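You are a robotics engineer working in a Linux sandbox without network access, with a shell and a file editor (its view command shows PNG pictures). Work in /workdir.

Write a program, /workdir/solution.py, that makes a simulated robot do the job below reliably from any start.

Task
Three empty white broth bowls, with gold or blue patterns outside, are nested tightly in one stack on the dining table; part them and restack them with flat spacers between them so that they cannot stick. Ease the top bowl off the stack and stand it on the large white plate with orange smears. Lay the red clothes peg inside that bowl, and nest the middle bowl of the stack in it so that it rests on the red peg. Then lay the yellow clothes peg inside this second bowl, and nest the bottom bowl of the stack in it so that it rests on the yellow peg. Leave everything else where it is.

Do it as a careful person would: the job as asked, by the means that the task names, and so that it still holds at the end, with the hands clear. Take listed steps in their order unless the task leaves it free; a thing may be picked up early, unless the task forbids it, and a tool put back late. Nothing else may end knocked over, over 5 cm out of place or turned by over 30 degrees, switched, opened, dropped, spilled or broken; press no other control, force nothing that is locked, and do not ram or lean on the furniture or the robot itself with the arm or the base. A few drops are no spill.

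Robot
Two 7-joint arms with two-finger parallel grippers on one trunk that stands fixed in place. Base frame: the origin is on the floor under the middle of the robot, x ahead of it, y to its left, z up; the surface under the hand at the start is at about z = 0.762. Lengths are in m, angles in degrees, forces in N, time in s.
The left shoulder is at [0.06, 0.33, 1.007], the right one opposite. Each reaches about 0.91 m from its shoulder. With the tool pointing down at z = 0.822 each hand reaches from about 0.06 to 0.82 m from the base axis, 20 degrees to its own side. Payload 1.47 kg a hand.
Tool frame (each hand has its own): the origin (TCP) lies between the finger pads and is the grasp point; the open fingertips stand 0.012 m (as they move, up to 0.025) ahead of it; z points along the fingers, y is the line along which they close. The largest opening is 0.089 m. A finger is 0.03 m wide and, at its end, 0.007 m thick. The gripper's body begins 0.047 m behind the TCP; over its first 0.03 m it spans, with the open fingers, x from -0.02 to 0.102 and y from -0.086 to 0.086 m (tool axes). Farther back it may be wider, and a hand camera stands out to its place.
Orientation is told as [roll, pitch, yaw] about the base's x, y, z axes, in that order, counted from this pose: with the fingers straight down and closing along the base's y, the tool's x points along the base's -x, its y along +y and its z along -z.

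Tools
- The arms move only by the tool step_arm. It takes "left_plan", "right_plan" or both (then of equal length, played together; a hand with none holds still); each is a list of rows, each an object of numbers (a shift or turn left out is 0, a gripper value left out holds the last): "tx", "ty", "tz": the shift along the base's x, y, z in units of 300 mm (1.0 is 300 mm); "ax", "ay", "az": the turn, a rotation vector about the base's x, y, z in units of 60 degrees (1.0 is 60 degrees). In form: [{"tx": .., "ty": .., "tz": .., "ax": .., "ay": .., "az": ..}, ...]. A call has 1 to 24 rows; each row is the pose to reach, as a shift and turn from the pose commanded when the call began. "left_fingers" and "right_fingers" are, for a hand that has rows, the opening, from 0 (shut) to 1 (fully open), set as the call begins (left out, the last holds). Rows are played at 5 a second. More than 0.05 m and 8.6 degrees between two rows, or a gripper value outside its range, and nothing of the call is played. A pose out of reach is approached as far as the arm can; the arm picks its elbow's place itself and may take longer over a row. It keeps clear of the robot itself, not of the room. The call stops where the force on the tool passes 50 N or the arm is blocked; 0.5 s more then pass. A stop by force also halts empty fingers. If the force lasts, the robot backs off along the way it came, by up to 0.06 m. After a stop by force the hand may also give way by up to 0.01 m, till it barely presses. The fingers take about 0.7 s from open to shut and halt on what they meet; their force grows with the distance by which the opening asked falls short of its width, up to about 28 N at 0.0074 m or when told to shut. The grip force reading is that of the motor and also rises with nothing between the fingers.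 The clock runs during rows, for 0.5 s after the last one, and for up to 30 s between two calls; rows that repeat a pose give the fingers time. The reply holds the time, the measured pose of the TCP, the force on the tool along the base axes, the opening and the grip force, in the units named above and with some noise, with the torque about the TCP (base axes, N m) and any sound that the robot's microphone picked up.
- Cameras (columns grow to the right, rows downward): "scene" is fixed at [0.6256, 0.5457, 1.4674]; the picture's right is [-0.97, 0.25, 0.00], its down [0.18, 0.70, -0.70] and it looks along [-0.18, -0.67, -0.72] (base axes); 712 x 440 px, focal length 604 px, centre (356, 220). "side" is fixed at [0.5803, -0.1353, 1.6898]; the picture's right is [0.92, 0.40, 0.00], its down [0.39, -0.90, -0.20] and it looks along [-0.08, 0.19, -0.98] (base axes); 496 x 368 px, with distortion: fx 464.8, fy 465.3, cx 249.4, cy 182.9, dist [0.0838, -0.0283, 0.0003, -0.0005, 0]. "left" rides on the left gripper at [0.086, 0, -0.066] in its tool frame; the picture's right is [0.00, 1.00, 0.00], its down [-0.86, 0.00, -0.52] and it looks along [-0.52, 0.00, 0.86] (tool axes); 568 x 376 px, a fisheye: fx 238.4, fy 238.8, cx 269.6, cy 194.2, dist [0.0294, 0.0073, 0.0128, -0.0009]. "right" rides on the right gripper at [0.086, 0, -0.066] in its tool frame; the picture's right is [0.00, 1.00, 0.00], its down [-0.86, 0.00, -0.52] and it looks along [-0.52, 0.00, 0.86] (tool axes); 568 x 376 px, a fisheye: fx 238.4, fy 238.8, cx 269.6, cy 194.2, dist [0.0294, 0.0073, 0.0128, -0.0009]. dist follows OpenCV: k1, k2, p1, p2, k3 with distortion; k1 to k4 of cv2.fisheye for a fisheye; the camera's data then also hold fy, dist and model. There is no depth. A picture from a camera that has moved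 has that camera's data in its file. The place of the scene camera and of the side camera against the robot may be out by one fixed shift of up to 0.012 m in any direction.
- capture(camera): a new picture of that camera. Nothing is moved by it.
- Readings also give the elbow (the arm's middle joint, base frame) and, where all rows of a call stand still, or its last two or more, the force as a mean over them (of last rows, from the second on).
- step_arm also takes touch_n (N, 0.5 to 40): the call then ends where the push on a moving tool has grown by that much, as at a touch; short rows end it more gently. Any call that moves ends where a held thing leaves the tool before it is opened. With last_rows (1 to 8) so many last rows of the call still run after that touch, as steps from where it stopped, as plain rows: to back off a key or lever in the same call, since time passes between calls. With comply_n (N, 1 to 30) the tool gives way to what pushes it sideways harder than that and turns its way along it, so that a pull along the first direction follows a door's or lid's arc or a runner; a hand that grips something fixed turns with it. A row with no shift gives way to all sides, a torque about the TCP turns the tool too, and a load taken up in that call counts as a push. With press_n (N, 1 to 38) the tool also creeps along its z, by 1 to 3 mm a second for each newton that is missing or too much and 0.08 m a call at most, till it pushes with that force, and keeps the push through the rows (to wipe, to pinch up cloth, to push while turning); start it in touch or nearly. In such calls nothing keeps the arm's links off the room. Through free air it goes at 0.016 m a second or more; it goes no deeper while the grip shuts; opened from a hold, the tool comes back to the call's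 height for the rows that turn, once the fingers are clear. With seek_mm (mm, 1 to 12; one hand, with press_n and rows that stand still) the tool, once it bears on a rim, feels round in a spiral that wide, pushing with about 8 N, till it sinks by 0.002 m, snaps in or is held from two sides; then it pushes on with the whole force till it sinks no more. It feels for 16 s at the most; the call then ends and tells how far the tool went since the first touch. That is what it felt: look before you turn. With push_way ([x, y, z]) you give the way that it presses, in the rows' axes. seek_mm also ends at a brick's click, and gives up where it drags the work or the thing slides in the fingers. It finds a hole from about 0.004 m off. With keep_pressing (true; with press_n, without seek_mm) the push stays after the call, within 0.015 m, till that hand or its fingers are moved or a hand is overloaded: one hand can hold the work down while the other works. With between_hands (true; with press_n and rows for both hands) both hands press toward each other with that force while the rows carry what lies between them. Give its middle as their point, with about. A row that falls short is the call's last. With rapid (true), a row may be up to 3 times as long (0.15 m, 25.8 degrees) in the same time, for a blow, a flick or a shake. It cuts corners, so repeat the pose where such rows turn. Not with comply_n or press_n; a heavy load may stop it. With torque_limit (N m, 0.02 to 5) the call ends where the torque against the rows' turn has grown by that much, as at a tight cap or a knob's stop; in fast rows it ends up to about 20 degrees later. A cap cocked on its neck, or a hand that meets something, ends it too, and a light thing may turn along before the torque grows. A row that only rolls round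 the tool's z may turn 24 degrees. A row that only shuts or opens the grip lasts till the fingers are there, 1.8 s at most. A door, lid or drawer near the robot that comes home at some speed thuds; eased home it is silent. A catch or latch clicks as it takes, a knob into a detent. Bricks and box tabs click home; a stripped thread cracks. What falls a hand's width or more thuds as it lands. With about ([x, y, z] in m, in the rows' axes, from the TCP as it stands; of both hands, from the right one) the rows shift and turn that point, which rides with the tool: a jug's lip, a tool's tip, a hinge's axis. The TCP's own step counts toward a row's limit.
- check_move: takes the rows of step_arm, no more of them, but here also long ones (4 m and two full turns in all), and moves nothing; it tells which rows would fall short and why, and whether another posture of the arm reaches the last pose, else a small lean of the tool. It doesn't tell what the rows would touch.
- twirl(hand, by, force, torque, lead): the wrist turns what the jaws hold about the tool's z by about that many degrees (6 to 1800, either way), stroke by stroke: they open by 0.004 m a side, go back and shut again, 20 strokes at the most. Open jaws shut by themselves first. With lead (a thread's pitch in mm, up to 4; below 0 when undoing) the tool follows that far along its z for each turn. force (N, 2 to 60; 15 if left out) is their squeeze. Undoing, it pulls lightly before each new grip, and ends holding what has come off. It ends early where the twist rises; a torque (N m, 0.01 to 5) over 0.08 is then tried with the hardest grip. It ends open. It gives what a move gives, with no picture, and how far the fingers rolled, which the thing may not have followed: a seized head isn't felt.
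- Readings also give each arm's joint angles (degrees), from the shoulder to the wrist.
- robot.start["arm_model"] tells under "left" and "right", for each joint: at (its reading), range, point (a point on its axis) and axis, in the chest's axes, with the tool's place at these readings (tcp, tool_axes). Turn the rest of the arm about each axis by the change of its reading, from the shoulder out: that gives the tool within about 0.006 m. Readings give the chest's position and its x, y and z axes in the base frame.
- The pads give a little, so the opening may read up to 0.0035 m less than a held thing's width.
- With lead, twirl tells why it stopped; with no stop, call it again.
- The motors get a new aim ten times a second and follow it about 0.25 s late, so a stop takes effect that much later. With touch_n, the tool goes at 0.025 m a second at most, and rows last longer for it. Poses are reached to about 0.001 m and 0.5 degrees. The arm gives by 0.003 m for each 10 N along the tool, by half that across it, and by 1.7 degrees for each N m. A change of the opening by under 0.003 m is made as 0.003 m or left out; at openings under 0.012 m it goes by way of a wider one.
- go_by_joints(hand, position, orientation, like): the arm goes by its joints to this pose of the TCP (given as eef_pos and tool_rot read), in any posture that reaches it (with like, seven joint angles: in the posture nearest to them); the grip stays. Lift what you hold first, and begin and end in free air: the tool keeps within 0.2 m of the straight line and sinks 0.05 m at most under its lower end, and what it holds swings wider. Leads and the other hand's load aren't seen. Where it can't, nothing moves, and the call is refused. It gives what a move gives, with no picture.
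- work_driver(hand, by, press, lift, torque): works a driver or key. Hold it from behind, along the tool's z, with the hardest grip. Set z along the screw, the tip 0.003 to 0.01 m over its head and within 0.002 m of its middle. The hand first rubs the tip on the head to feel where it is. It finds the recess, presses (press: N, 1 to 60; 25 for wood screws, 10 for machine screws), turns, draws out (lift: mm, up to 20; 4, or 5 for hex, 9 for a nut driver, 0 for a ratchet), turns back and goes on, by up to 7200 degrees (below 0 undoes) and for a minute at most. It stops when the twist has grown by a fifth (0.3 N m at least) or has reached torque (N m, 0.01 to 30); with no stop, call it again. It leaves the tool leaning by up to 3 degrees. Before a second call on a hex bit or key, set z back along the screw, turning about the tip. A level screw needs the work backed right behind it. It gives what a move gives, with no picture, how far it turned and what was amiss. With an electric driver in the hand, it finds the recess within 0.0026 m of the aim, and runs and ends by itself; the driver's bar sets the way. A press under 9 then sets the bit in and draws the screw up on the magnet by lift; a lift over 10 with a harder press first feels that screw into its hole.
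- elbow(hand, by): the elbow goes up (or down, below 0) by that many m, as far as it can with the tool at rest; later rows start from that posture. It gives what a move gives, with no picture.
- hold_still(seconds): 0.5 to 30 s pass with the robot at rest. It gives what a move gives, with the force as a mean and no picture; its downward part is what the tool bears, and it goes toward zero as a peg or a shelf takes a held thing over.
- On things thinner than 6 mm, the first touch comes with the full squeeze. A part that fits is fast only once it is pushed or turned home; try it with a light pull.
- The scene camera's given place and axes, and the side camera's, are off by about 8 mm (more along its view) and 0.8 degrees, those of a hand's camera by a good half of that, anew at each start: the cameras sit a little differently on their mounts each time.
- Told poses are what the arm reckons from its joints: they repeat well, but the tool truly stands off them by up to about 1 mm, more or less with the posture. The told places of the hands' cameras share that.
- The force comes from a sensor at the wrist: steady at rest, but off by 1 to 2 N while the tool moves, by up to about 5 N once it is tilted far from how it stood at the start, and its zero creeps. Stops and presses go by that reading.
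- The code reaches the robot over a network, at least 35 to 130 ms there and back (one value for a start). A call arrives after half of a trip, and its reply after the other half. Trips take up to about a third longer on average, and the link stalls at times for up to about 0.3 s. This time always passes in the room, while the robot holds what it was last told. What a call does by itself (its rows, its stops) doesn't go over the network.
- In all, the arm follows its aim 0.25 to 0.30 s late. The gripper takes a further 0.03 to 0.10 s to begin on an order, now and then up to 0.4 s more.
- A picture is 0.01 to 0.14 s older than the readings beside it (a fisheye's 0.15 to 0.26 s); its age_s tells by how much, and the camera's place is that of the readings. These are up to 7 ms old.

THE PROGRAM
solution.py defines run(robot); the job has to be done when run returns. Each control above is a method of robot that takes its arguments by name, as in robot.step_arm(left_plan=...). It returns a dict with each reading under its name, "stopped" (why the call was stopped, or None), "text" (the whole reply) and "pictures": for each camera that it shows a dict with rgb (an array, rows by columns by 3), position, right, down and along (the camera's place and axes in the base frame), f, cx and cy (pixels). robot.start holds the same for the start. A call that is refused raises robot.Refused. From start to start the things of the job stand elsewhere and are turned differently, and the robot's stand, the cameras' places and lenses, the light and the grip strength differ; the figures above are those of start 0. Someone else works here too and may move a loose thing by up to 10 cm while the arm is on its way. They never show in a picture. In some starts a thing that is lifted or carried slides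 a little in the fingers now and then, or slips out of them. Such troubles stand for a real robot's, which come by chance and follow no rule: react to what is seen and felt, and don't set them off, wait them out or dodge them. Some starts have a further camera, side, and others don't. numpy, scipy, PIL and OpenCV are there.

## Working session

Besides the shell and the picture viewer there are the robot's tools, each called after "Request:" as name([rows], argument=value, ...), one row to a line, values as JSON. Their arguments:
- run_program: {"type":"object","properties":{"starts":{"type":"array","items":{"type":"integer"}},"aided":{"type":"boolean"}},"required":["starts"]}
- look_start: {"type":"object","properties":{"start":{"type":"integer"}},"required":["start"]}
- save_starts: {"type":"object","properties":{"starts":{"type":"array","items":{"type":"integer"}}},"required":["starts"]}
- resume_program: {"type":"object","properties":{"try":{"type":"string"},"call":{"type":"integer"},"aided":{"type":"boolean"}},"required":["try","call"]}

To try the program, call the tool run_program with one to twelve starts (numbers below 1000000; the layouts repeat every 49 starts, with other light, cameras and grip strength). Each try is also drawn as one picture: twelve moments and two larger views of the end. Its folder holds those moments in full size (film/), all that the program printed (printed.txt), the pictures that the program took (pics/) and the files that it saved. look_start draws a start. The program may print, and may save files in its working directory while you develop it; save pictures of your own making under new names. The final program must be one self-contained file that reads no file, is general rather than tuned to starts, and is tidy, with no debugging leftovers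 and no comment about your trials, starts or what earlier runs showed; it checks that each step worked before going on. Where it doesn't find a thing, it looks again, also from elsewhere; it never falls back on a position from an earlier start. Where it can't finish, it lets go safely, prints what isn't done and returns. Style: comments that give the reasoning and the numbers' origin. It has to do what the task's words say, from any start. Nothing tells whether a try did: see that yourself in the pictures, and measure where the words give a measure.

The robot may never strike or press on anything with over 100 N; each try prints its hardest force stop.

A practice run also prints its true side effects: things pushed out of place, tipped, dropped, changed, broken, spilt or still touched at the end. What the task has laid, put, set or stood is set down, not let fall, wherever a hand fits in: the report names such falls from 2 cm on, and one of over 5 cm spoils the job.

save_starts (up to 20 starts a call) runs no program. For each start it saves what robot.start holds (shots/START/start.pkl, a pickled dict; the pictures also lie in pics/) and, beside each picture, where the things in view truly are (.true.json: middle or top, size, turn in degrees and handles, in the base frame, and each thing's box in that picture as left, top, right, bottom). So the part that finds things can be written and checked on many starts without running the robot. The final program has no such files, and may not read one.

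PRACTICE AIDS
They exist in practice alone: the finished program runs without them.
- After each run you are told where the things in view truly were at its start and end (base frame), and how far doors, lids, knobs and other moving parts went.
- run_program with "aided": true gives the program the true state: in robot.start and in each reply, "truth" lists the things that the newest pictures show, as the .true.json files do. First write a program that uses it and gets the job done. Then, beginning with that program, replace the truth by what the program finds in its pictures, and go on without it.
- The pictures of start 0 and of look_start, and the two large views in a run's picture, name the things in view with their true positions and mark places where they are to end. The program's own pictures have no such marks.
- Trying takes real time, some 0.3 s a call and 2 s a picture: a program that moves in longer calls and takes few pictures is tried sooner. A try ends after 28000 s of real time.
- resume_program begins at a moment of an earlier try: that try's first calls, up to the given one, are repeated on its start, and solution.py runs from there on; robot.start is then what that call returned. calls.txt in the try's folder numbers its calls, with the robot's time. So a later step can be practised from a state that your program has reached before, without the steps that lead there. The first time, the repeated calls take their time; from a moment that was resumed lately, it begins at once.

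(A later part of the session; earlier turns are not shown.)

Request:
run_program(starts=[1000,1001,1002,1003,1004,1005,1006,1007,1008,1009,1010,1011])

```text
start 1000: the program ran to its end; ended at 714 s after 382 calls; force stops 0; side effects: none; picture: runs/029_start1000/film.png
truly, at the start (base frame, m): broth bowl middle [0.59, -0.12, 0.821], turned -90.0 degrees; plate middle [0.61, 0.105, 0.771], turned -90.0 degrees; clothes peg middle [0.859, 0.177, 0.766], turned 66.0 degrees; broth bowl middle [0.59, -0.12, 0.81], turned -90.0 degrees; clothes peg middle [0.484, 0.021, 0.766], turned -175.0 degrees; broth bowl middle [0.59, -0.12, 0.798], turned -90.0 degrees; remote power button middle [0.586, -0.28, 0.781], slid to -0.0 (shut 0.0, open 0.002); remote channel button middle [0.605, -0.316, 0.781], slid to -0.0 (shut 0.0, open 0.002); remote control middle [0.615, -0.335, 0.77], turned 28.0 degrees; remote number one button middle [0.62, -0.348, 0.781], slid to -0.0 (shut 0.0, open 0.002); remote number two button middle [0.63, -0.367, 0.781], slid to -0.0 (shut 0.0, open 0.002); remote number three button middle [0.639, -0.386, 0.781], slid to -0.0 (shut 0.0, open 0.002); mug middle [0.753, 0.207, 0.815], turned -80.0 degrees; saucer middle [0.735, -0.035, 0.771], turned -90.0 degrees
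truly, at the end (base frame, m): broth bowl middle [0.611, 0.104, 0.802], turned -92.0 degrees; plate middle [0.61, 0.105, 0.771], turned -90.0 degrees; clothes peg middle [0.611, 0.105, 0.784], turned 106.0 degrees; broth bowl middle [0.612, 0.104, 0.824], turned -88.0 degrees; clothes peg middle [0.612, 0.102, 0.804], turned -178.0 degrees; broth bowl middle [0.613, 0.102, 0.845], turned -88.0 degrees; remote channel button middle [0.605, -0.316, 0.781], slid to -0.0 (shut 0.0, open 0.002); remote number one button middle [0.62, -0.348, 0.781], slid to -0.0 (shut 0.0, open 0.002); remote number two button middle [0.63, -0.367, 0.781], slid to -0.0 (shut 0.0, open 0.002); remote number three button middle [0.639, -0.386, 0.781], slid to -0.0 (shut 0.0, open 0.002); remote control middle [0.615, -0.335, 0.77], turned 28.0 degrees; mug middle [0.753, 0.207, 0.815], turned -80.0 degrees
truly, parts that move: remote power button slides from 0 (shut) to 2 (open) mm: -0 at the start, -0 to -0 on the way, -0 at the end; remote channel button slides from 0 (shut) to 2 (open) mm: -0 at the start, -0 to -0 on the way, -0 at the end; remote number one button slides from 0 (shut) to 2 (open) mm: -0 at the start, -0 to -0 on the way, -0 at the end; remote number two button slides from 0 (shut) to 2 (open) mm: -0 at the start, -0 to -0 on the way, -0 at the end; remote number three button slides from 0 (shut) to 2 (open) mm: -0 at the start, -0 to -0 on the way, -0 at the end
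Done: the three bowls stand on the plate with a peg between each pair.

start 1001: the program ran to its end; ended at 514 s after 312 calls; force stops 0; side effects: none; picture: runs/029_start1001/film.png
truly, at the start (base frame, m): broth bowl middle [0.59, -0.12, 0.821], turned -90.0 degrees; plate middle [0.61, 0.105, 0.771], turned -90.0 degrees; clothes peg middle [0.775, 0.066, 0.766], turned -98.0 degrees; broth bowl middle [0.59, -0.12, 0.81], turned -90.0 degrees; clothes peg middle [0.48, 0.01, 0.766], turned -90.0 degrees; broth bowl middle [0.59, -0.12, 0.798], turned -90.0 degrees; remote power button middle [0.586, -0.28, 0.781], slid to -0.0 (shut 0.0, open 0.002); remote channel button middle [0.605, -0.316, 0.781], slid to -0.0 (shut 0.0, open 0.002); remote number one button middle [0.62, -0.348, 0.781], slid to -0.0 (shut 0.0, open 0.002); remote control middle [0.615, -0.335, 0.77], turned 28.0 degrees; remote number two button middle [0.63, -0.367, 0.781], slid to -0.0 (shut 0.0, open 0.002); remote number three button middle [0.639, -0.386, 0.781], slid to -0.0 (shut 0.0, open 0.002)
truly, at the end (base frame, m): broth bowl middle [0.609, 0.105, 0.802], turned -89.0 degrees; plate middle [0.61, 0.105, 0.771], turned -90.0 degrees; clothes peg middle [0.607, 0.104, 0.782], turned -57.0 degrees; broth bowl middle [0.609, 0.104, 0.823], turned -89.0 degrees; clothes peg middle [0.61, 0.104, 0.803], turned -94.0 degrees; broth bowl middle [0.612, 0.108, 0.844], turned -85.0 degrees; remote channel button middle [0.605, -0.316, 0.781], slid to -0.0 (shut 0.0, open 0.002); remote number one button middle [0.62, -0.348, 0.781], slid to -0.0 (shut 0.0, open 0.002); remote power button middle [0.586, -0.28, 0.781], slid to -0.0 (shut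 0.0, open 0.002); remote number two button middle [0.63, -0.367, 0.781], slid to -0.0 (shut 0.0, open 0.002); remote number three button middle [0.639, -0.386, 0.781], slid to -0.0 (shut 0.0, open 0.002); remote control middle [0.615, -0.335, 0.77], turned 28.0 degrees; mug middle [0.753, 0.207, 0.815], turned -80.0 degrees
truly, parts that move: remote power button slides from 0 (shut) to 2 (open) mm: -0 at the start, -0 to -0 on the way, -0 at the end; remote channel button slides from 0 (shut) to 2 (open) mm: -0 at the start, -0 to -0 on the way, -0 at the end; remote number one button slides from 0 (shut) to 2 (open) mm: -0 at the start, -0 to -0 on the way, -0 at the end; remote number two button slides from 0 (shut) to 2 (open) mm: -0 at the start, -0 to -0 on the way, -0 at the end; remote number three button slides from 0 (shut) to 2 (open) mm: -0 at the start, -0 to -0 on the way, -0 at the end
Done: the three bowls stand on the plate with a peg between each pair.

start 1002: the program ran to its end; ended at 638 s after 376 calls; force stops 0; side effects: none; picture: runs/029_start1002/film.png
truly, at the start (base frame, m): broth bowl middle [0.545, -0.148, 0.821], turned -135.0 degrees; plate middle [0.718, -0.003, 0.771], turned -135.0 degrees; clothes peg middle [0.838, 0.076, 0.766], turned -99.0 degrees; broth bowl middle [0.545, -0.148, 0.81], turned -135.0 degrees; clothes peg middle [0.559, 0.021, 0.766], turned -135.0 degrees; broth bowl middle [0.545, -0.148, 0.798], turned -135.0 degrees; remote power button middle [0.428, -0.259, 0.781], slid to -0.0 (shut 0.0, open 0.002); remote channel button middle [0.417, -0.297, 0.781], slid to -0.0 (shut 0.0, open 0.002); remote number one button middle [0.404, -0.331, 0.781], slid to -0.0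 (shut 0.0, open 0.002); remote control middle [0.41, -0.318, 0.77], turned -17.0 degrees; remote number two button middle [0.398, -0.351, 0.781], slid to -0.0 (shut 0.0, open 0.002); remote number three button middle [0.392, -0.371, 0.781], slid to -0.0 (shut 0.0, open 0.002); teaspoon middle [0.68, -0.282, 0.765], turned -65.0 degrees; saucer middle [0.707, -0.191, 0.771], turned -135.0 degrees
truly, at the end (base frame, m): broth bowl middle [0.721, -0.001, 0.802], turned -138.0 degrees; plate middle [0.718, -0.003, 0.771], turned -135.0 degrees; clothes peg middle [0.719, 0.001, 0.783], turned -139.0 degrees; broth bowl middle [0.722, -0.001, 0.824], turned -137.0 degrees; clothes peg middle [0.726, 0.0, 0.804], turned -135.0 degrees; broth bowl middle [0.723, -0.004, 0.845], turned -137.0 degrees; remote number one button middle [0.404, -0.331, 0.781], slid to -0.0 (shut 0.0, open 0.002); remote number two button middle [0.398, -0.351, 0.781], slid to -0.0 (shut 0.0, open 0.002); remote number three button middle [0.392, -0.371, 0.781], slid to -0.0 (shut 0.0, open 0.002); remote channel button middle [0.417, -0.297, 0.781], slid to -0.0 (shut 0.0, open 0.002); remote control middle [0.41, -0.318, 0.77], turned -17.0 degrees; remote power button middle [0.428, -0.259, 0.781], slid to -0.0 (shut 0.0, open 0.002); teaspoon middle [0.68, -0.282, 0.765], turned -65.0 degrees; saucer middle [0.707, -0.191, 0.771], turned -135.0 degrees
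truly, parts that move: remote power button slides from 0 (shut) to 2 (open) mm: -0 at the start, -0 to -0 on the way, -0 at the end; remote channel button slides from 0 (shut) to 2 (open) mm: -0 at the start, -0 to -0 on the way, -0 at the end; remote number one button slides from 0 (shut) to 2 (open) mm: -0 at the start, -0 to -0 on the way, -0 at the end; remote number two button slides from 0 (shut) to 2 (open) mm: -0 at the start, -0 to -0 on the way, -0 at the end; remote number three button slides from 0 (shut) to 2 (open) mm: -0 at the start, -0 to -0 on the way, -0 at the end
Done: the three bowls stand on the plate with a peg between each pair.

start 1003: the program ran to its end; ended at 521 s after 314 calls; force stops 0; side effects: none; picture: runs/029_start1003/film.png
truly, at the start (base frame, m): broth bowl middle [0.59, -0.07, 0.821], turned -90.0 degrees; plate middle [0.61, 0.155, 0.771], turned -90.0 degrees; clothes peg middle [0.92, 0.281, 0.766], turned 61.0 degrees; broth bowl middle [0.59, -0.07, 0.81], turned -90.0 degrees; clothes peg middle [0.478, 0.018, 0.766], turned -152.0 degrees; broth bowl middle [0.59, -0.07, 0.798], turned -90.0 degrees; remote power button middle [0.586, -0.23, 0.781], slid to -0.0 (shut 0.0, open 0.002); remote channel button middle [0.605, -0.266, 0.781], slid to -0.0 (shut 0.0, open 0.002); remote control middle [0.615, -0.285, 0.77], turned 28.0 degrees; mug middle [0.753, 0.257, 0.815], turned -80.0 degrees
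truly, at the end (base frame, m): broth bowl middle [0.612, 0.154, 0.802], turned -92.0 degrees; plate middle [0.61, 0.155, 0.771], turned -90.0 degrees; clothes peg middle [0.613, 0.151, 0.784], turned 111.0 degrees; broth bowl middle [0.613, 0.155, 0.824], turned -92.0 degrees; clothes peg middle [0.612, 0.157, 0.805], turned -164.0 degrees; broth bowl middle [0.613, 0.157, 0.846], turned -94.0 degrees; remote number one button middle [0.62, -0.298, 0.781], slid to -0.0 (shut 0.0, open 0.002); remote number two button middle [0.63, -0.317, 0.781], slid to -0.0 (shut 0.0, open 0.002); remote number three button middle [0.64, -0.335, 0.781], slid to -0.0 (shut 0.0, open 0.002); remote channel button middle [0.605, -0.266, 0.781], slid to -0.0 (shut 0.0, open 0.002); remote control middle [0.615, -0.285, 0.77], turned 28.0 degrees; mug middle [0.753, 0.257, 0.815], turned -80.0 degrees
truly, parts that move: remote power button slides from 0 (shut) to 2 (open) mm: -0 at the start, -0 to -0 on the way, -0 at the end; remote channel button slides from 0 (shut) to 2 (open) mm: -0 at the start, -0 to -0 on the way, -0 at the end; remote number one button slides from 0 (shut) to 2 (open) mm: -0 at the start, -0 to -0 on the way, -0 at the end; remote number two button slides from 0 (shut) to 2 (open) mm: -0 at the start, -0 to -0 on the way, -0 at the end; remote number three button slides from 0 (shut) to 2 (open) mm: -0 at the start, -0 to -0 on the way, -0 at the end
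Done: the three bowls stand on the plate with a peg between each pair.

start 1004: the program ran to its end; ended at 516 s after 312 calls; force stops 0; side effects: none; picture: runs/029_start1004/film.png
truly, at the start (base frame, m): broth bowl middle [0.59, -0.12, 0.821], turned -90.0 degrees; plate middle [0.61, 0.105, 0.771], turned -90.0 degrees; clothes peg middle [0.906, 0.268, 0.766], turned 18.0 degrees; broth bowl middle [0.59, -0.12, 0.81], turned -90.0 degrees; clothes peg middle [0.48, 0.01, 0.766], turned -90.0 degrees; broth bowl middle [0.59, -0.12, 0.798], turned -90.0 degrees; remote power button middle [0.586, -0.28, 0.781], slid to -0.0 (shut 0.0, open 0.002); remote channel button middle [0.605, -0.316, 0.781], slid to -0.0 (shut 0.0, open 0.002); remote control middle [0.615, -0.335, 0.77], turned 28.0 degrees; remote number one button middle [0.62, -0.348, 0.781], slid to -0.0 (shut 0.0, open 0.002); mug middle [0.753, 0.207, 0.815], turned -80.0 degrees; remote number two button middle [0.63, -0.367, 0.781], slid to -0.0 (shut 0.0, open 0.002); remote number three button middle [0.639, -0.386, 0.781], slid to -0.0 (shut 0.0, open 0.002); saucer middle [0.735, -0.035, 0.771], turned -90.0 degrees
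truly, at the end (base frame, m): broth bowl middle [0.611, 0.106, 0.802], turned -91.0 degrees; plate middle [0.61, 0.105, 0.771], turned -90.0 degrees; clothes peg middle [0.61, 0.106, 0.784], turned 83.0 degrees; broth bowl middle [0.613, 0.105, 0.824], turned -90.0 degrees; clothes peg middle [0.613, 0.105, 0.806], turned -97.0 degrees; broth bowl middle [0.614, 0.101, 0.846], turned -90.0 degrees; remote channel button middle [0.605, -0.316, 0.781], slid to -0.0 (shut 0.0, open 0.002); remote number one button middle [0.62, -0.348, 0.781], slid to -0.0 (shut 0.0, open 0.002); remote power button middle [0.586, -0.28, 0.781], slid to -0.0 (shut 0.0, open 0.002); remote number two button middle [0.63, -0.367, 0.781], slid to -0.0 (shut 0.0, open 0.002); remote number three button middle [0.639, -0.386, 0.781], slid to -0.0 (shut 0.0, open 0.002); remote control middle [0.615, -0.335, 0.77], turned 28.0 degrees; mug middle [0.753, 0.207, 0.815], turned -80.0 degrees
truly, parts that move: remote power button slides from 0 (shut) to 2 (open) mm: -0 at the start, -0 to -0 on the way, -0 at the end; remote channel button slides from 0 (shut) to 2 (open) mm: -0 at the start, -0 to -0 on the way, -0 at the end; remote number one button slides from 0 (shut) to 2 (open) mm: -0 at the start, -0 to -0 on the way, -0 at the end; remote number two button slides from 0 (shut) to 2 (open) mm: -0 at the start, -0 to -0 on the way, -0 at the end; remote number three button slides from 0 (shut) to 2 (open) mm: -0 at the start, -0 to -0 on the way, -0 at the end
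Done: the three bowls stand on the plate with a peg between each pair.

start 1005: the program ran to its end; ended at 723 s after 395 calls; force stops 0; side effects: none; picture: runs/029_start1005/film.png
truly, at the start (base frame, m): broth bowl middle [0.59, -0.12, 0.821], turned -90.0 degrees; plate middle [0.61, 0.105, 0.771], turned -90.0 degrees; clothes peg middle [0.862, 0.172, 0.766], turned 86.0 degrees; broth bowl middle [0.59, -0.12, 0.81], turned -90.0 degrees; clothes peg middle [0.471, -0.045, 0.766], turned 177.0 degrees; broth bowl middle [0.59, -0.12, 0.798], turned -90.0 degrees; remote channel button middle [0.605, -0.316, 0.781], slid to -0.0 (shut 0.0, open 0.002); mug middle [0.753, 0.207, 0.815], turned -80.0 degrees; remote number one button middle [0.62, -0.348, 0.781], slid to -0.0 (shut 0.0, open 0.002); remote control middle [0.615, -0.335, 0.77], turned 28.0 degrees; remote number two button middle [0.63, -0.367, 0.781], slid to -0.0 (shut 0.0, open 0.002); remote number three button middle [0.639, -0.386, 0.781], slid to -0.0 (shut 0.0, open 0.002)
truly, at the end (base frame, m): broth bowl middle [0.609, 0.105, 0.802], turned -89.0 degrees; plate middle [0.61, 0.105, 0.771], turned -90.0 degrees; clothes peg middle [0.611, 0.102, 0.782], turned 31.0 degrees; broth bowl middle [0.611, 0.104, 0.823], turned -89.0 degrees; clothes peg middle [0.608, 0.103, 0.803], turned -161.0 degrees; broth bowl middle [0.608, 0.107, 0.844], turned -88.0 degrees; remote channel button middle [0.605, -0.316, 0.781], slid to -0.0 (shut 0.0, open 0.002); remote number one button middle [0.62, -0.348, 0.781], slid to -0.0 (shut 0.0, open 0.002); remote power button middle [0.586, -0.28, 0.781], slid to -0.0 (shut 0.0, open 0.002); remote number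 two button middle [0.63, -0.367, 0.781], slid to -0.0 (shut 0.0, open 0.002); remote number three button middle [0.639, -0.386, 0.781], slid to -0.0 (shut 0.0, open 0.002); remote control middle [0.615, -0.335, 0.77], turned 28.0 degrees; mug middle [0.753, 0.207, 0.815], turned -80.0 degrees
truly, parts that move: remote channel button slides from 0 (shut) to 2 (open) mm: -0 at the start, -0 to -0 on the way, -0 at the end; remote number one button slides from 0 (shut) to 2 (open) mm: -0 at the start, -0 to -0 on the way, -0 at the end; remote number two button slides from 0 (shut) to 2 (open) mm: -0 at the start, -0 to -0 on the way, -0 at the end; remote number three button slides from 0 (shut) to 2 (open) mm: -0 at the start, -0 to -0 on the way, -0 at the end; remote power button slides from 0 (shut) to 2 (open) mm: -0 at the start, -0 to -0 on the way, -0 at the end
Done: the three bowls stand on the plate with a peg between each pair.

start 1006: the program ran to its end; ended at 580 s after 338 calls; force stops 0; side effects: none; picture: runs/029_start1006/film.png
truly, at the start (base frame, m): broth bowl middle [0.54, -0.12, 0.821], turned -90.0 degrees; plate middle [0.56, 0.105, 0.771], turned -90.0 degrees; clothes peg middle [0.796, 0.225, 0.766], turned 39.0 degrees; broth bowl middle [0.54, -0.12, 0.81], turned -90.0 degrees; clothes peg middle [0.43, 0.01, 0.766], turned -90.0 degrees; broth bowl middle [0.54, -0.12, 0.798], turned -90.0 degrees; remote power button middle [0.536, -0.28, 0.781], slid to -0.0 (shut 0.0, open 0.002); remote channel button middle [0.555, -0.316, 0.781], slid to -0.0 (shut 0.0, open 0.002); mug middle [0.703, 0.207, 0.815], turned -80.0 degrees; remote number one button middle [0.57, -0.348, 0.781], slid to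 -0.0 (shut 0.0, open 0.002); remote control middle [0.565, -0.335, 0.77], turned 28.0 degrees; remote number two button middle [0.58, -0.367, 0.781], slid to -0.0 (shut 0.0, open 0.002); remote number three button middle [0.589, -0.386, 0.781], slid to -0.0 (shut 0.0, open 0.002); saucer middle [0.685, -0.035, 0.771], turned -90.0 degrees; teaspoon middle [0.73, -0.119, 0.765], turned -20.0 degrees
truly, at the end (base frame, m): broth bowl middle [0.562, 0.11, 0.802], turned -95.0 degrees; plate middle [0.56, 0.105, 0.771], turned -90.0 degrees; clothes peg middle [0.565, 0.108, 0.782], turned 48.0 degrees; broth bowl middle [0.564, 0.109, 0.823], turned -59.0 degrees; clothes peg middle [0.563, 0.111, 0.803], turned -99.0 degrees; broth bowl middle [0.56, 0.112, 0.843], turned -95.0 degrees; remote number one button middle [0.57, -0.348, 0.781], slid to -0.0 (shut 0.0, open 0.002); remote channel button middle [0.555, -0.316, 0.781], slid to -0.0 (shut 0.0, open 0.002); remote number two button middle [0.58, -0.367, 0.781], slid to -0.0 (shut 0.0, open 0.002); remote number three button middle [0.589, -0.386, 0.781], slid to -0.0 (shut 0.0, open 0.002); remote power button middle [0.536, -0.28, 0.781], slid to -0.0 (shut 0.0, open 0.002); remote control middle [0.565, -0.335, 0.77], turned 28.0 degrees; mug middle [0.703, 0.207, 0.815], turned -80.0 degrees
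truly, parts that move: remote power button slides from 0 (shut) to 2 (open) mm: -0 at the start, -0 to -0 on the way, -0 at the end; remote channel button slides from 0 (shut) to 2 (open) mm: -0 at the start, -0 to -0 on the way, -0 at the end; remote number one button slides from 0 (shut) to 2 (open) mm: -0 at the start, -0 to -0 on the way, -0 at the end; remote number two button slides from 0 (shut) to 2 (open) mm: -0 at the start, -0 to -0 on the way, -0 at the end; remote number three button slides from 0 (shut) to 2 (open) mm: -0 at the start, -0 to -0 on the way, -0 at the end
Done: the three bowls stand on the plate with a peg between each pair.

start 1007: the program ran to its end; ended at 836 s after 451 calls; force stops 0; side effects: none; picture: runs/029_start1007/film.png
truly, at the start (base frame, m): broth bowl middle [0.59, -0.12, 0.821], turned -90.0 degrees; plate middle [0.61, 0.105, 0.771], turned -90.0 degrees; clothes peg middle [0.918, 0.19, 0.766], turned 170.0 degrees; broth bowl middle [0.59, -0.12, 0.81], turned -90.0 degrees; clothes peg middle [0.47, -0.015, 0.766], turned 155.0 degrees; broth bowl middle [0.59, -0.12, 0.798], turned -90.0 degrees; mug middle [0.753, 0.207, 0.815], turned -80.0 degrees; remote channel button middle [0.605, -0.316, 0.781], slid to -0.0 (shut 0.0, open 0.002); remote number one button middle [0.62, -0.348, 0.781], slid to -0.0 (shut 0.0, open 0.002); remote control middle [0.615, -0.335, 0.77], turned 28.0 degrees; remote number two button middle [0.63, -0.367, 0.781], slid to -0.0 (shut 0.0, open 0.002); saucer middle [0.735, -0.035, 0.771], turned -90.0 degrees; remote number three button middle [0.639, -0.386, 0.781], slid to -0.0 (shut 0.0, open 0.002)
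truly, at the end (base frame, m): broth bowl middle [0.611, 0.104, 0.802], turned -91.0 degrees; plate middle [0.61, 0.105, 0.771], turned -90.0 degrees; clothes peg middle [0.61, 0.104, 0.784], turned -109.0 degrees; broth bowl middle [0.612, 0.106, 0.824], turned -91.0 degrees; clothes peg middle [0.612, 0.106, 0.805], turned 161.0 degrees; broth bowl middle [0.614, 0.108, 0.846], turned -84.0 degrees; remote channel button middle [0.605, -0.316, 0.781], slid to -0.0 (shut 0.0, open 0.002); remote number one button middle [0.62, -0.348, 0.781], slid to -0.0 (shut 0.0, open 0.002); remote number two button middle [0.63, -0.367, 0.781], slid to -0.0 (shut 0.0, open 0.002); remote number three button middle [0.639, -0.386, 0.781], slid to -0.0 (shut 0.0, open 0.002); remote control middle [0.615, -0.335, 0.77], turned 28.0 degrees; mug middle [0.753, 0.207, 0.815], turned -80.0 degrees
truly, parts that move: remote channel button slides from 0 (shut) to 2 (open) mm: -0 at the start, -0 to -0 on the way, -0 at the end; remote number one button slides from 0 (shut) to 2 (open) mm: -0 at the start, -0 to -0 on the way, -0 at the end; remote number two button slides from 0 (shut) to 2 (open) mm: -0 at the start, -0 to -0 on the way, -0 at the end; remote number three button slides from 0 (shut) to 2 (open) mm: -0 at the start, -0 to -0 on the way, -0 at the end; remote power button slides from 0 (shut) to 2 (open) mm: -0 at the start, -0 to -0 on the way, -0 at the end
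While trying to lay the red peg in the first bowl: the left hand didn't get where it was sent (out of reach).
Done: the three bowls stand on the plate with a peg between each pair.

start 1008: the program ran to its end; ended at 446 s after 280 calls; force stops 0; side effects: none; picture: runs/029_start1008/film.png
truly, at the start (base frame, m): broth bowl middle [0.59, -0.12, 0.821], turned -90.0 degrees; plate middle [0.61, 0.105, 0.771], turned -90.0 degrees; clothes peg middle [0.783, 0.087, 0.766], turned 88.0 degrees; broth bowl middle [0.59, -0.12, 0.81], turned -90.0 degrees; clothes peg middle [0.48, 0.06, 0.766], turned 12.0 degrees; broth bowl middle [0.59, -0.12, 0.798], turned -90.0 degrees; remote power button middle [0.586, -0.28, 0.781], slid to -0.0 (shut 0.0, open 0.002); remote channel button middle [0.605, -0.316, 0.781], slid to -0.0 (shut 0.0, open 0.002); mug middle [0.753, 0.207, 0.815], turned -80.0 degrees; remote number one button middle [0.62, -0.348, 0.781], slid to -0.0 (shut 0.0, open 0.002); remote control middle [0.615, -0.335, 0.77], turned 28.0 degrees; remote number two button middle [0.63, -0.367, 0.781], slid to -0.0 (shut 0.0, open 0.002); remote number three button middle [0.639, -0.386, 0.781], slid to -0.0 (shut 0.0, open 0.002); saucer middle [0.735, -0.035, 0.771], turned -90.0 degrees
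truly, at the end (base frame, m): broth bowl middle [0.609, 0.105, 0.802], turned -89.0 degrees; plate middle [0.61, 0.105, 0.771], turned -90.0 degrees; clothes peg middle [0.609, 0.104, 0.784], turned 81.0 degrees; broth bowl middle [0.61, 0.106, 0.825], turned -83.0 degrees; clothes peg middle [0.608, 0.103, 0.805], turned -4.0 degrees; broth bowl middle [0.608, 0.106, 0.846], turned -84.0 degrees; remote channel button middle [0.605, -0.316, 0.781], slid to -0.0 (shut 0.0, open 0.002); remote number one button middle [0.62, -0.348, 0.781], slid to -0.0 (shut 0.0, open 0.002); remote power button middle [0.586, -0.28, 0.781], slid to -0.0 (shut 0.0, open 0.002); remote number two button middle [0.63, -0.367, 0.781], slid to -0.0 (shut 0.0, open 0.002); remote number three button middle [0.639, -0.386, 0.781], slid to -0.0 (shut 0.0, open 0.002); remote control middle [0.615, -0.335, 0.77], turned 28.0 degrees; mug middle [0.753, 0.207, 0.815], turned -80.0 degrees
truly, parts that move: remote power button slides from 0 (shut) to 2 (open) mm: -0 at the start, -0 to -0 on the way, -0 at the end; remote channel button slides from 0 (shut) to 2 (open) mm: -0 at the start, -0 to -0 on the way, -0 at the end; remote number one button slides from 0 (shut) to 2 (open) mm: -0 at the start, -0 to -0 on the way, -0 at the end; remote number two button slides from 0 (shut) to 2 (open) mm: -0 at the start, -0 to -0 on the way, -0 at the end; remote number three button slides from 0 (shut) to 2 (open) mm: -0 at the start, -0 to -0 on the way, -0 at the end
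Done: the three bowls stand on the plate with a peg between each pair.

start 1009: the program ran to its end; ended at 521 s after 314 calls; force stops 0; side effects: none; picture: runs/029_start1009/film.png
truly, at the start (base frame, m): broth bowl middle [0.59, -0.07, 0.821], turned -90.0 degrees; plate middle [0.61, 0.155, 0.771], turned -90.0 degrees; clothes peg middle [0.855, 0.303, 0.766], turned -148.0 degrees; broth bowl middle [0.59, -0.07, 0.81], turned -90.0 degrees; clothes peg middle [0.48, 0.06, 0.766], turned -90.0 degrees; broth bowl middle [0.59, -0.07, 0.798], turned -90.0 degrees; remote power button middle [0.586, -0.23, 0.781], slid to -0.0 (shut 0.0, open 0.002); remote channel button middle [0.605, -0.266, 0.781], slid to -0.0 (shut 0.0, open 0.002); remote control middle [0.615, -0.285, 0.77], turned 28.0 degrees; remote number one button middle [0.62, -0.298, 0.781], slid to -0.0 (shut 0.0, open 0.002); remote number two button middle [0.63, -0.317, 0.781], slid to -0.0 (shut 0.0, open 0.002); remote number three button middle [0.639, -0.336, 0.781], slid to -0.0 (shut 0.0, open 0.002); mug middle [0.753, 0.257, 0.815], turned -80.0 degrees; saucer middle [0.735, 0.015, 0.771], turned -90.0 degrees; teaspoon middle [0.78, -0.069, 0.765], turned -20.0 degrees
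truly, at the end (base frame, m): broth bowl middle [0.612, 0.153, 0.802], turned -92.0 degrees; plate middle [0.61, 0.155, 0.771], turned -90.0 degrees; clothes peg middle [0.611, 0.153, 0.784], turned -110.0 degrees; broth bowl middle [0.613, 0.155, 0.824], turned -90.0 degrees; clothes peg middle [0.614, 0.154, 0.806], turned -71.0 degrees; broth bowl middle [0.615, 0.156, 0.846], turned -88.0 degrees; remote number one button middle [0.62, -0.298, 0.781], slid to -0.0 (shut 0.0, open 0.002); remote number two button middle [0.63, -0.317, 0.781], slid to -0.0 (shut 0.0, open 0.002); remote number three button middle [0.639, -0.336, 0.781], slid to -0.0 (shut 0.0, open 0.002); remote channel button middle [0.605, -0.266, 0.781], slid to -0.0 (shut 0.0, open 0.002); remote control middle [0.615, -0.285, 0.77], turned 28.0 degrees; mug middle [0.753, 0.257, 0.815], turned -80.0 degrees
truly, parts that move: remote power button slides from 0 (shut) to 2 (open) mm: -0 at the start, -0 to -0 on the way, -0 at the end; remote channel button slides from 0 (shut) to 2 (open) mm: -0 at the start, -0 to -0 on the way, -0 at the end; remote number one button slides from 0 (shut) to 2 (open) mm: -0 at the start, -0 to -0 on the way, -0 at the end; remote number two button slides from 0 (shut) to 2 (open) mm: -0 at the start, -0 to -0 on the way, -0 at the end; remote number three button slides from 0 (shut) to 2 (open) mm: -0 at the start, -0 to -0 on the way, -0 at the end
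Done: the three bowls stand on the plate with a peg between each pair.

start 1010: the program ran to its end; ended at 657 s after 364 calls; force stops 0; side effects: none; picture: runs/029_start1010/film.png
truly, at the start (base frame, m): broth bowl middle [0.59, -0.12, 0.821], turned -90.0 degrees; plate middle [0.61, 0.105, 0.771], turned -90.0 degrees; clothes peg middle [0.835, 0.146, 0.766], turned -6.0 degrees; broth bowl middle [0.59, -0.12, 0.81], turned -90.0 degrees; clothes peg middle [0.48, 0.01, 0.766], turned -90.0 degrees; broth bowl middle [0.59, -0.12, 0.798], turned -90.0 degrees; remote power button middle [0.586, -0.28, 0.781], slid to -0.0 (shut 0.0, open 0.002); remote channel button middle [0.605, -0.316, 0.781], slid to -0.0 (shut 0.0, open 0.002); remote control middle [0.615, -0.335, 0.77], turned 28.0 degrees; remote number one button middle [0.62, -0.348, 0.781], slid to -0.0 (shut 0.0, open 0.002); remote number two button middle [0.63, -0.367, 0.781], slid to -0.0 (shut 0.0, open 0.002); remote number three button middle [0.639, -0.386, 0.781], slid to -0.0 (shut 0.0, open 0.002); mug middle [0.753, 0.207, 0.815], turned -80.0 degrees; saucer middle [0.735, -0.035, 0.771], turned -90.0 degrees
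truly, at the end (base frame, m): broth bowl middle [0.612, 0.104, 0.802], turned -91.0 degrees; plate middle [0.61, 0.105, 0.771], turned -90.0 degrees; clothes peg middle [0.612, 0.104, 0.784], turned -72.0 degrees; broth bowl middle [0.614, 0.105, 0.824], turned -88.0 degrees; clothes peg middle [0.614, 0.104, 0.806], turned -137.0 degrees; broth bowl middle [0.615, 0.108, 0.847], turned -86.0 degrees; remote channel button middle [0.605, -0.316, 0.781], slid to -0.0 (shut 0.0, open 0.002); remote number one button middle [0.62, -0.348, 0.781], slid to -0.0 (shut 0.0, open 0.002); remote power button middle [0.586, -0.28, 0.781], slid to -0.0 (shut 0.0, open 0.002); remote number two button middle [0.63, -0.367, 0.781], slid to -0.0 (shut 0.0, open 0.002); remote number three button middle [0.639, -0.386, 0.781], slid to -0.0 (shut 0.0, open 0.002); remote control middle [0.615, -0.335, 0.77], turned 28.0 degrees; mug middle [0.753, 0.207, 0.815], turned -80.0 degrees
truly, parts that move: remote power button slides from 0 (shut) to 2 (open) mm: -0 at the start, -0 to -0 on the way, -0 at the end; remote channel button slides from 0 (shut) to 2 (open) mm: -0 at the start, -0 to -0 on the way, -0 at the end; remote number one button slides from 0 (shut) to 2 (open) mm: -0 at the start, -0 to -0 on the way, -0 at the end; remote number two button slides from 0 (shut) to 2 (open) mm: -0 at the start, -0 to -0 on the way, -0 at the end; remote number three button slides from 0 (shut) to 2 (open) mm: -0 at the start, -0 to -0 on the way, -0 at the end
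Done: the three bowls stand on the plate with a peg between each pair.

start 1011: the program ran to its end; ended at 524 s after 306 calls; force stops 0; side effects: none; picture: runs/029_start1011/film.png
truly, at the start (base frame, m): broth bowl middle [0.54, -0.12, 0.821], turned -90.0 degrees; plate middle [0.56, 0.105, 0.771], turned -90.0 degrees; clothes peg middle [0.818, 0.201, 0.766], turned -114.0 degrees; broth bowl middle [0.54, -0.12, 0.81], turned -90.0 degrees; clothes peg middle [0.43, 0.01, 0.766], turned -90.0 degrees; broth bowl middle [0.54, -0.12, 0.798], turned -90.0 degrees; remote power button middle [0.536, -0.28, 0.781], slid to -0.0 (shut 0.0, open 0.002); remote channel button middle [0.555, -0.316, 0.781], slid to -0.0 (shut 0.0, open 0.002); mug middle [0.703, 0.207, 0.815], turned -80.0 degrees; remote number one button middle [0.57, -0.348, 0.781], slid to -0.0 (shut 0.0, open 0.002); remote control middle [0.565, -0.335, 0.77], turned 28.0 degrees; remote number two button middle [0.58, -0.367, 0.781], slid to -0.0 (shut 0.0, open 0.002); remote number three button middle [0.589, -0.386, 0.781], slid to -0.0 (shut 0.0, open 0.002); saucer middle [0.685, -0.035, 0.771], turned -90.0 degrees; teaspoon middle [0.73, -0.119, 0.765], turned -20.0 degrees
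truly, at the end (base frame, m): broth bowl middle [0.563, 0.104, 0.802], turned -91.0 degrees; plate middle [0.56, 0.105, 0.771], turned -90.0 degrees; clothes peg middle [0.563, 0.103, 0.784], turned -75.0 degrees; broth bowl middle [0.563, 0.106, 0.824], turned -57.0 degrees; clothes peg middle [0.563, 0.106, 0.806], turned -124.0 degrees; broth bowl middle [0.565, 0.108, 0.846], turned -91.0 degrees; remote number one button middle [0.57, -0.348, 0.781], slid to -0.0 (shut 0.0, open 0.002); remote channel button middle [0.555, -0.316, 0.781], slid to -0.0 (shut 0.0, open 0.002); remote number two button middle [0.58, -0.367, 0.781], slid to -0.0 (shut 0.0, open 0.002); remote number three button middle [0.589, -0.386, 0.781], slid to -0.0 (shut 0.0, open 0.002); remote power button middle [0.536, -0.28, 0.781], slid to -0.0 (shut 0.0, open 0.002); remote control middle [0.565, -0.335, 0.77], turned 28.0 degrees; mug middle [0.703, 0.207, 0.815], turned -80.0 degrees
truly, parts that move: remote power button slides from 0 (shut) to 2 (open) mm: -0 at the start, -0 to -0 on the way, -0 at the end; remote channel button slides from 0 (shut) to 2 (open) mm: -0 at the start, -0 to -0 on the way, -0 at the end; remote number one button slides from 0 (shut) to 2 (open) mm: -0 at the start, -0 to -0 on the way, -0 at the end; remote number two button slides from 0 (shut) to 2 (open) mm: -0 at the start, -0 to -0 on the way, -0 at the end; remote number three button slides from 0 (shut) to 2 (open) mm: -0 at the start, -0 to -0 on the way, -0 at the end
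Done: the three bowls stand on the plate with a peg between each pair.
```

```bash
cd /workdir && ls runs | tail -15 && wc -l solution.py && python dev/lint.py; ls runs/029_start1007
```

```text
028_start44
028_start5
028_start9
029_start1000
029_start1001
029_start1002
029_start1003
029_start1004
029_start1005
029_start1006
029_start1007
029_start1008
029_start1009
029_start1010
029_start1011
1911 solution.py
calls.txt
film
film.png
pics
printed.txt
solution.py
```

View /workdir/runs/029_start1007/film.png

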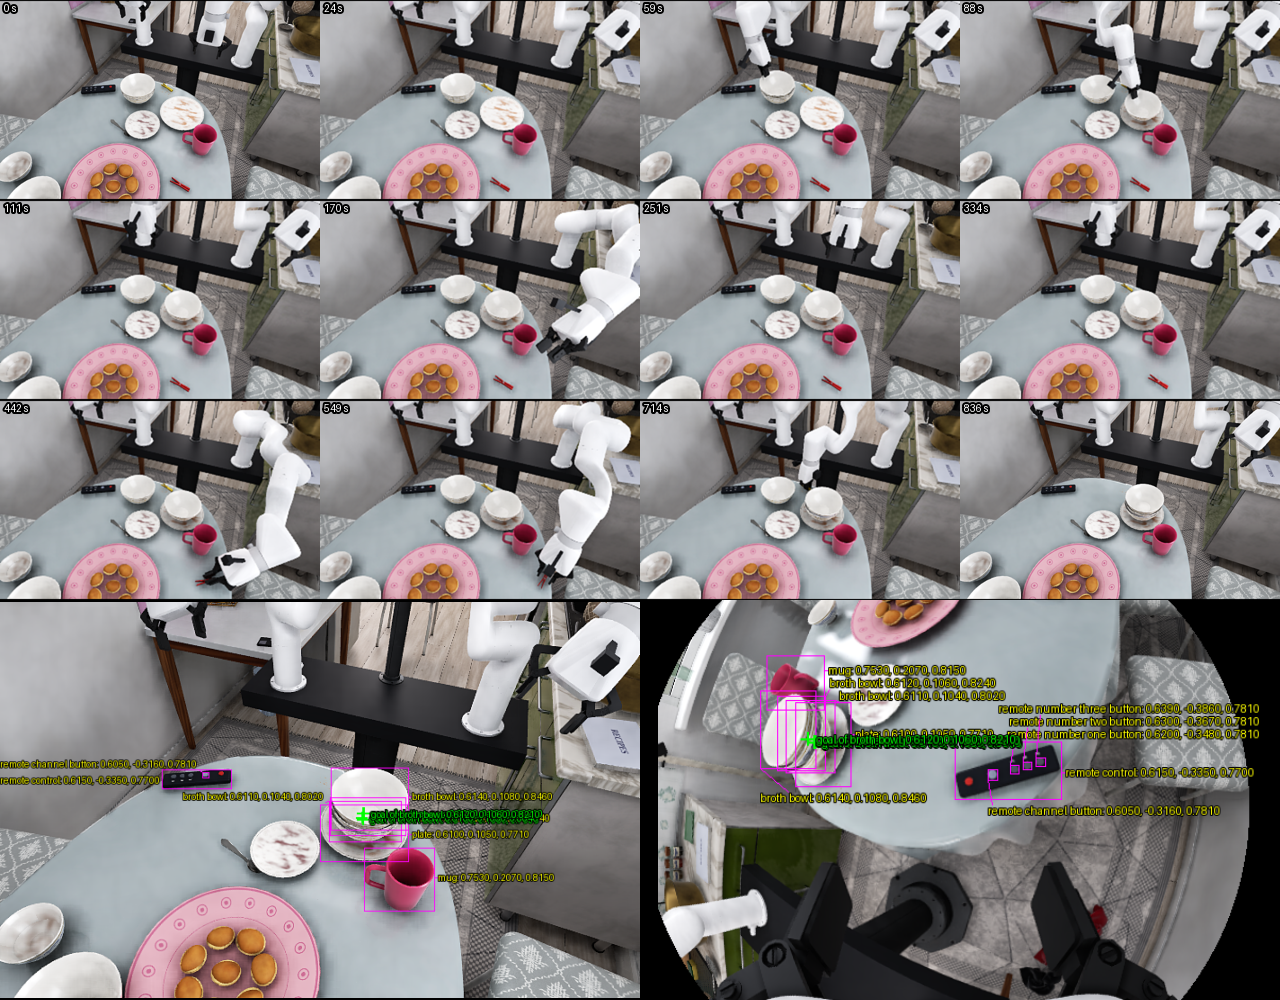

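```bash
cd /workdir && cat runs/029_start1007/printed.txt | head -60; cmp solution.py runs/029_start1007/solution.py && echo same
```

```text
While trying to lay the red peg in the first bowl: the left hand didn't get where it was sent (out of reach).
Done: the three bowls stand on the plate with a peg between each pair.
same
```

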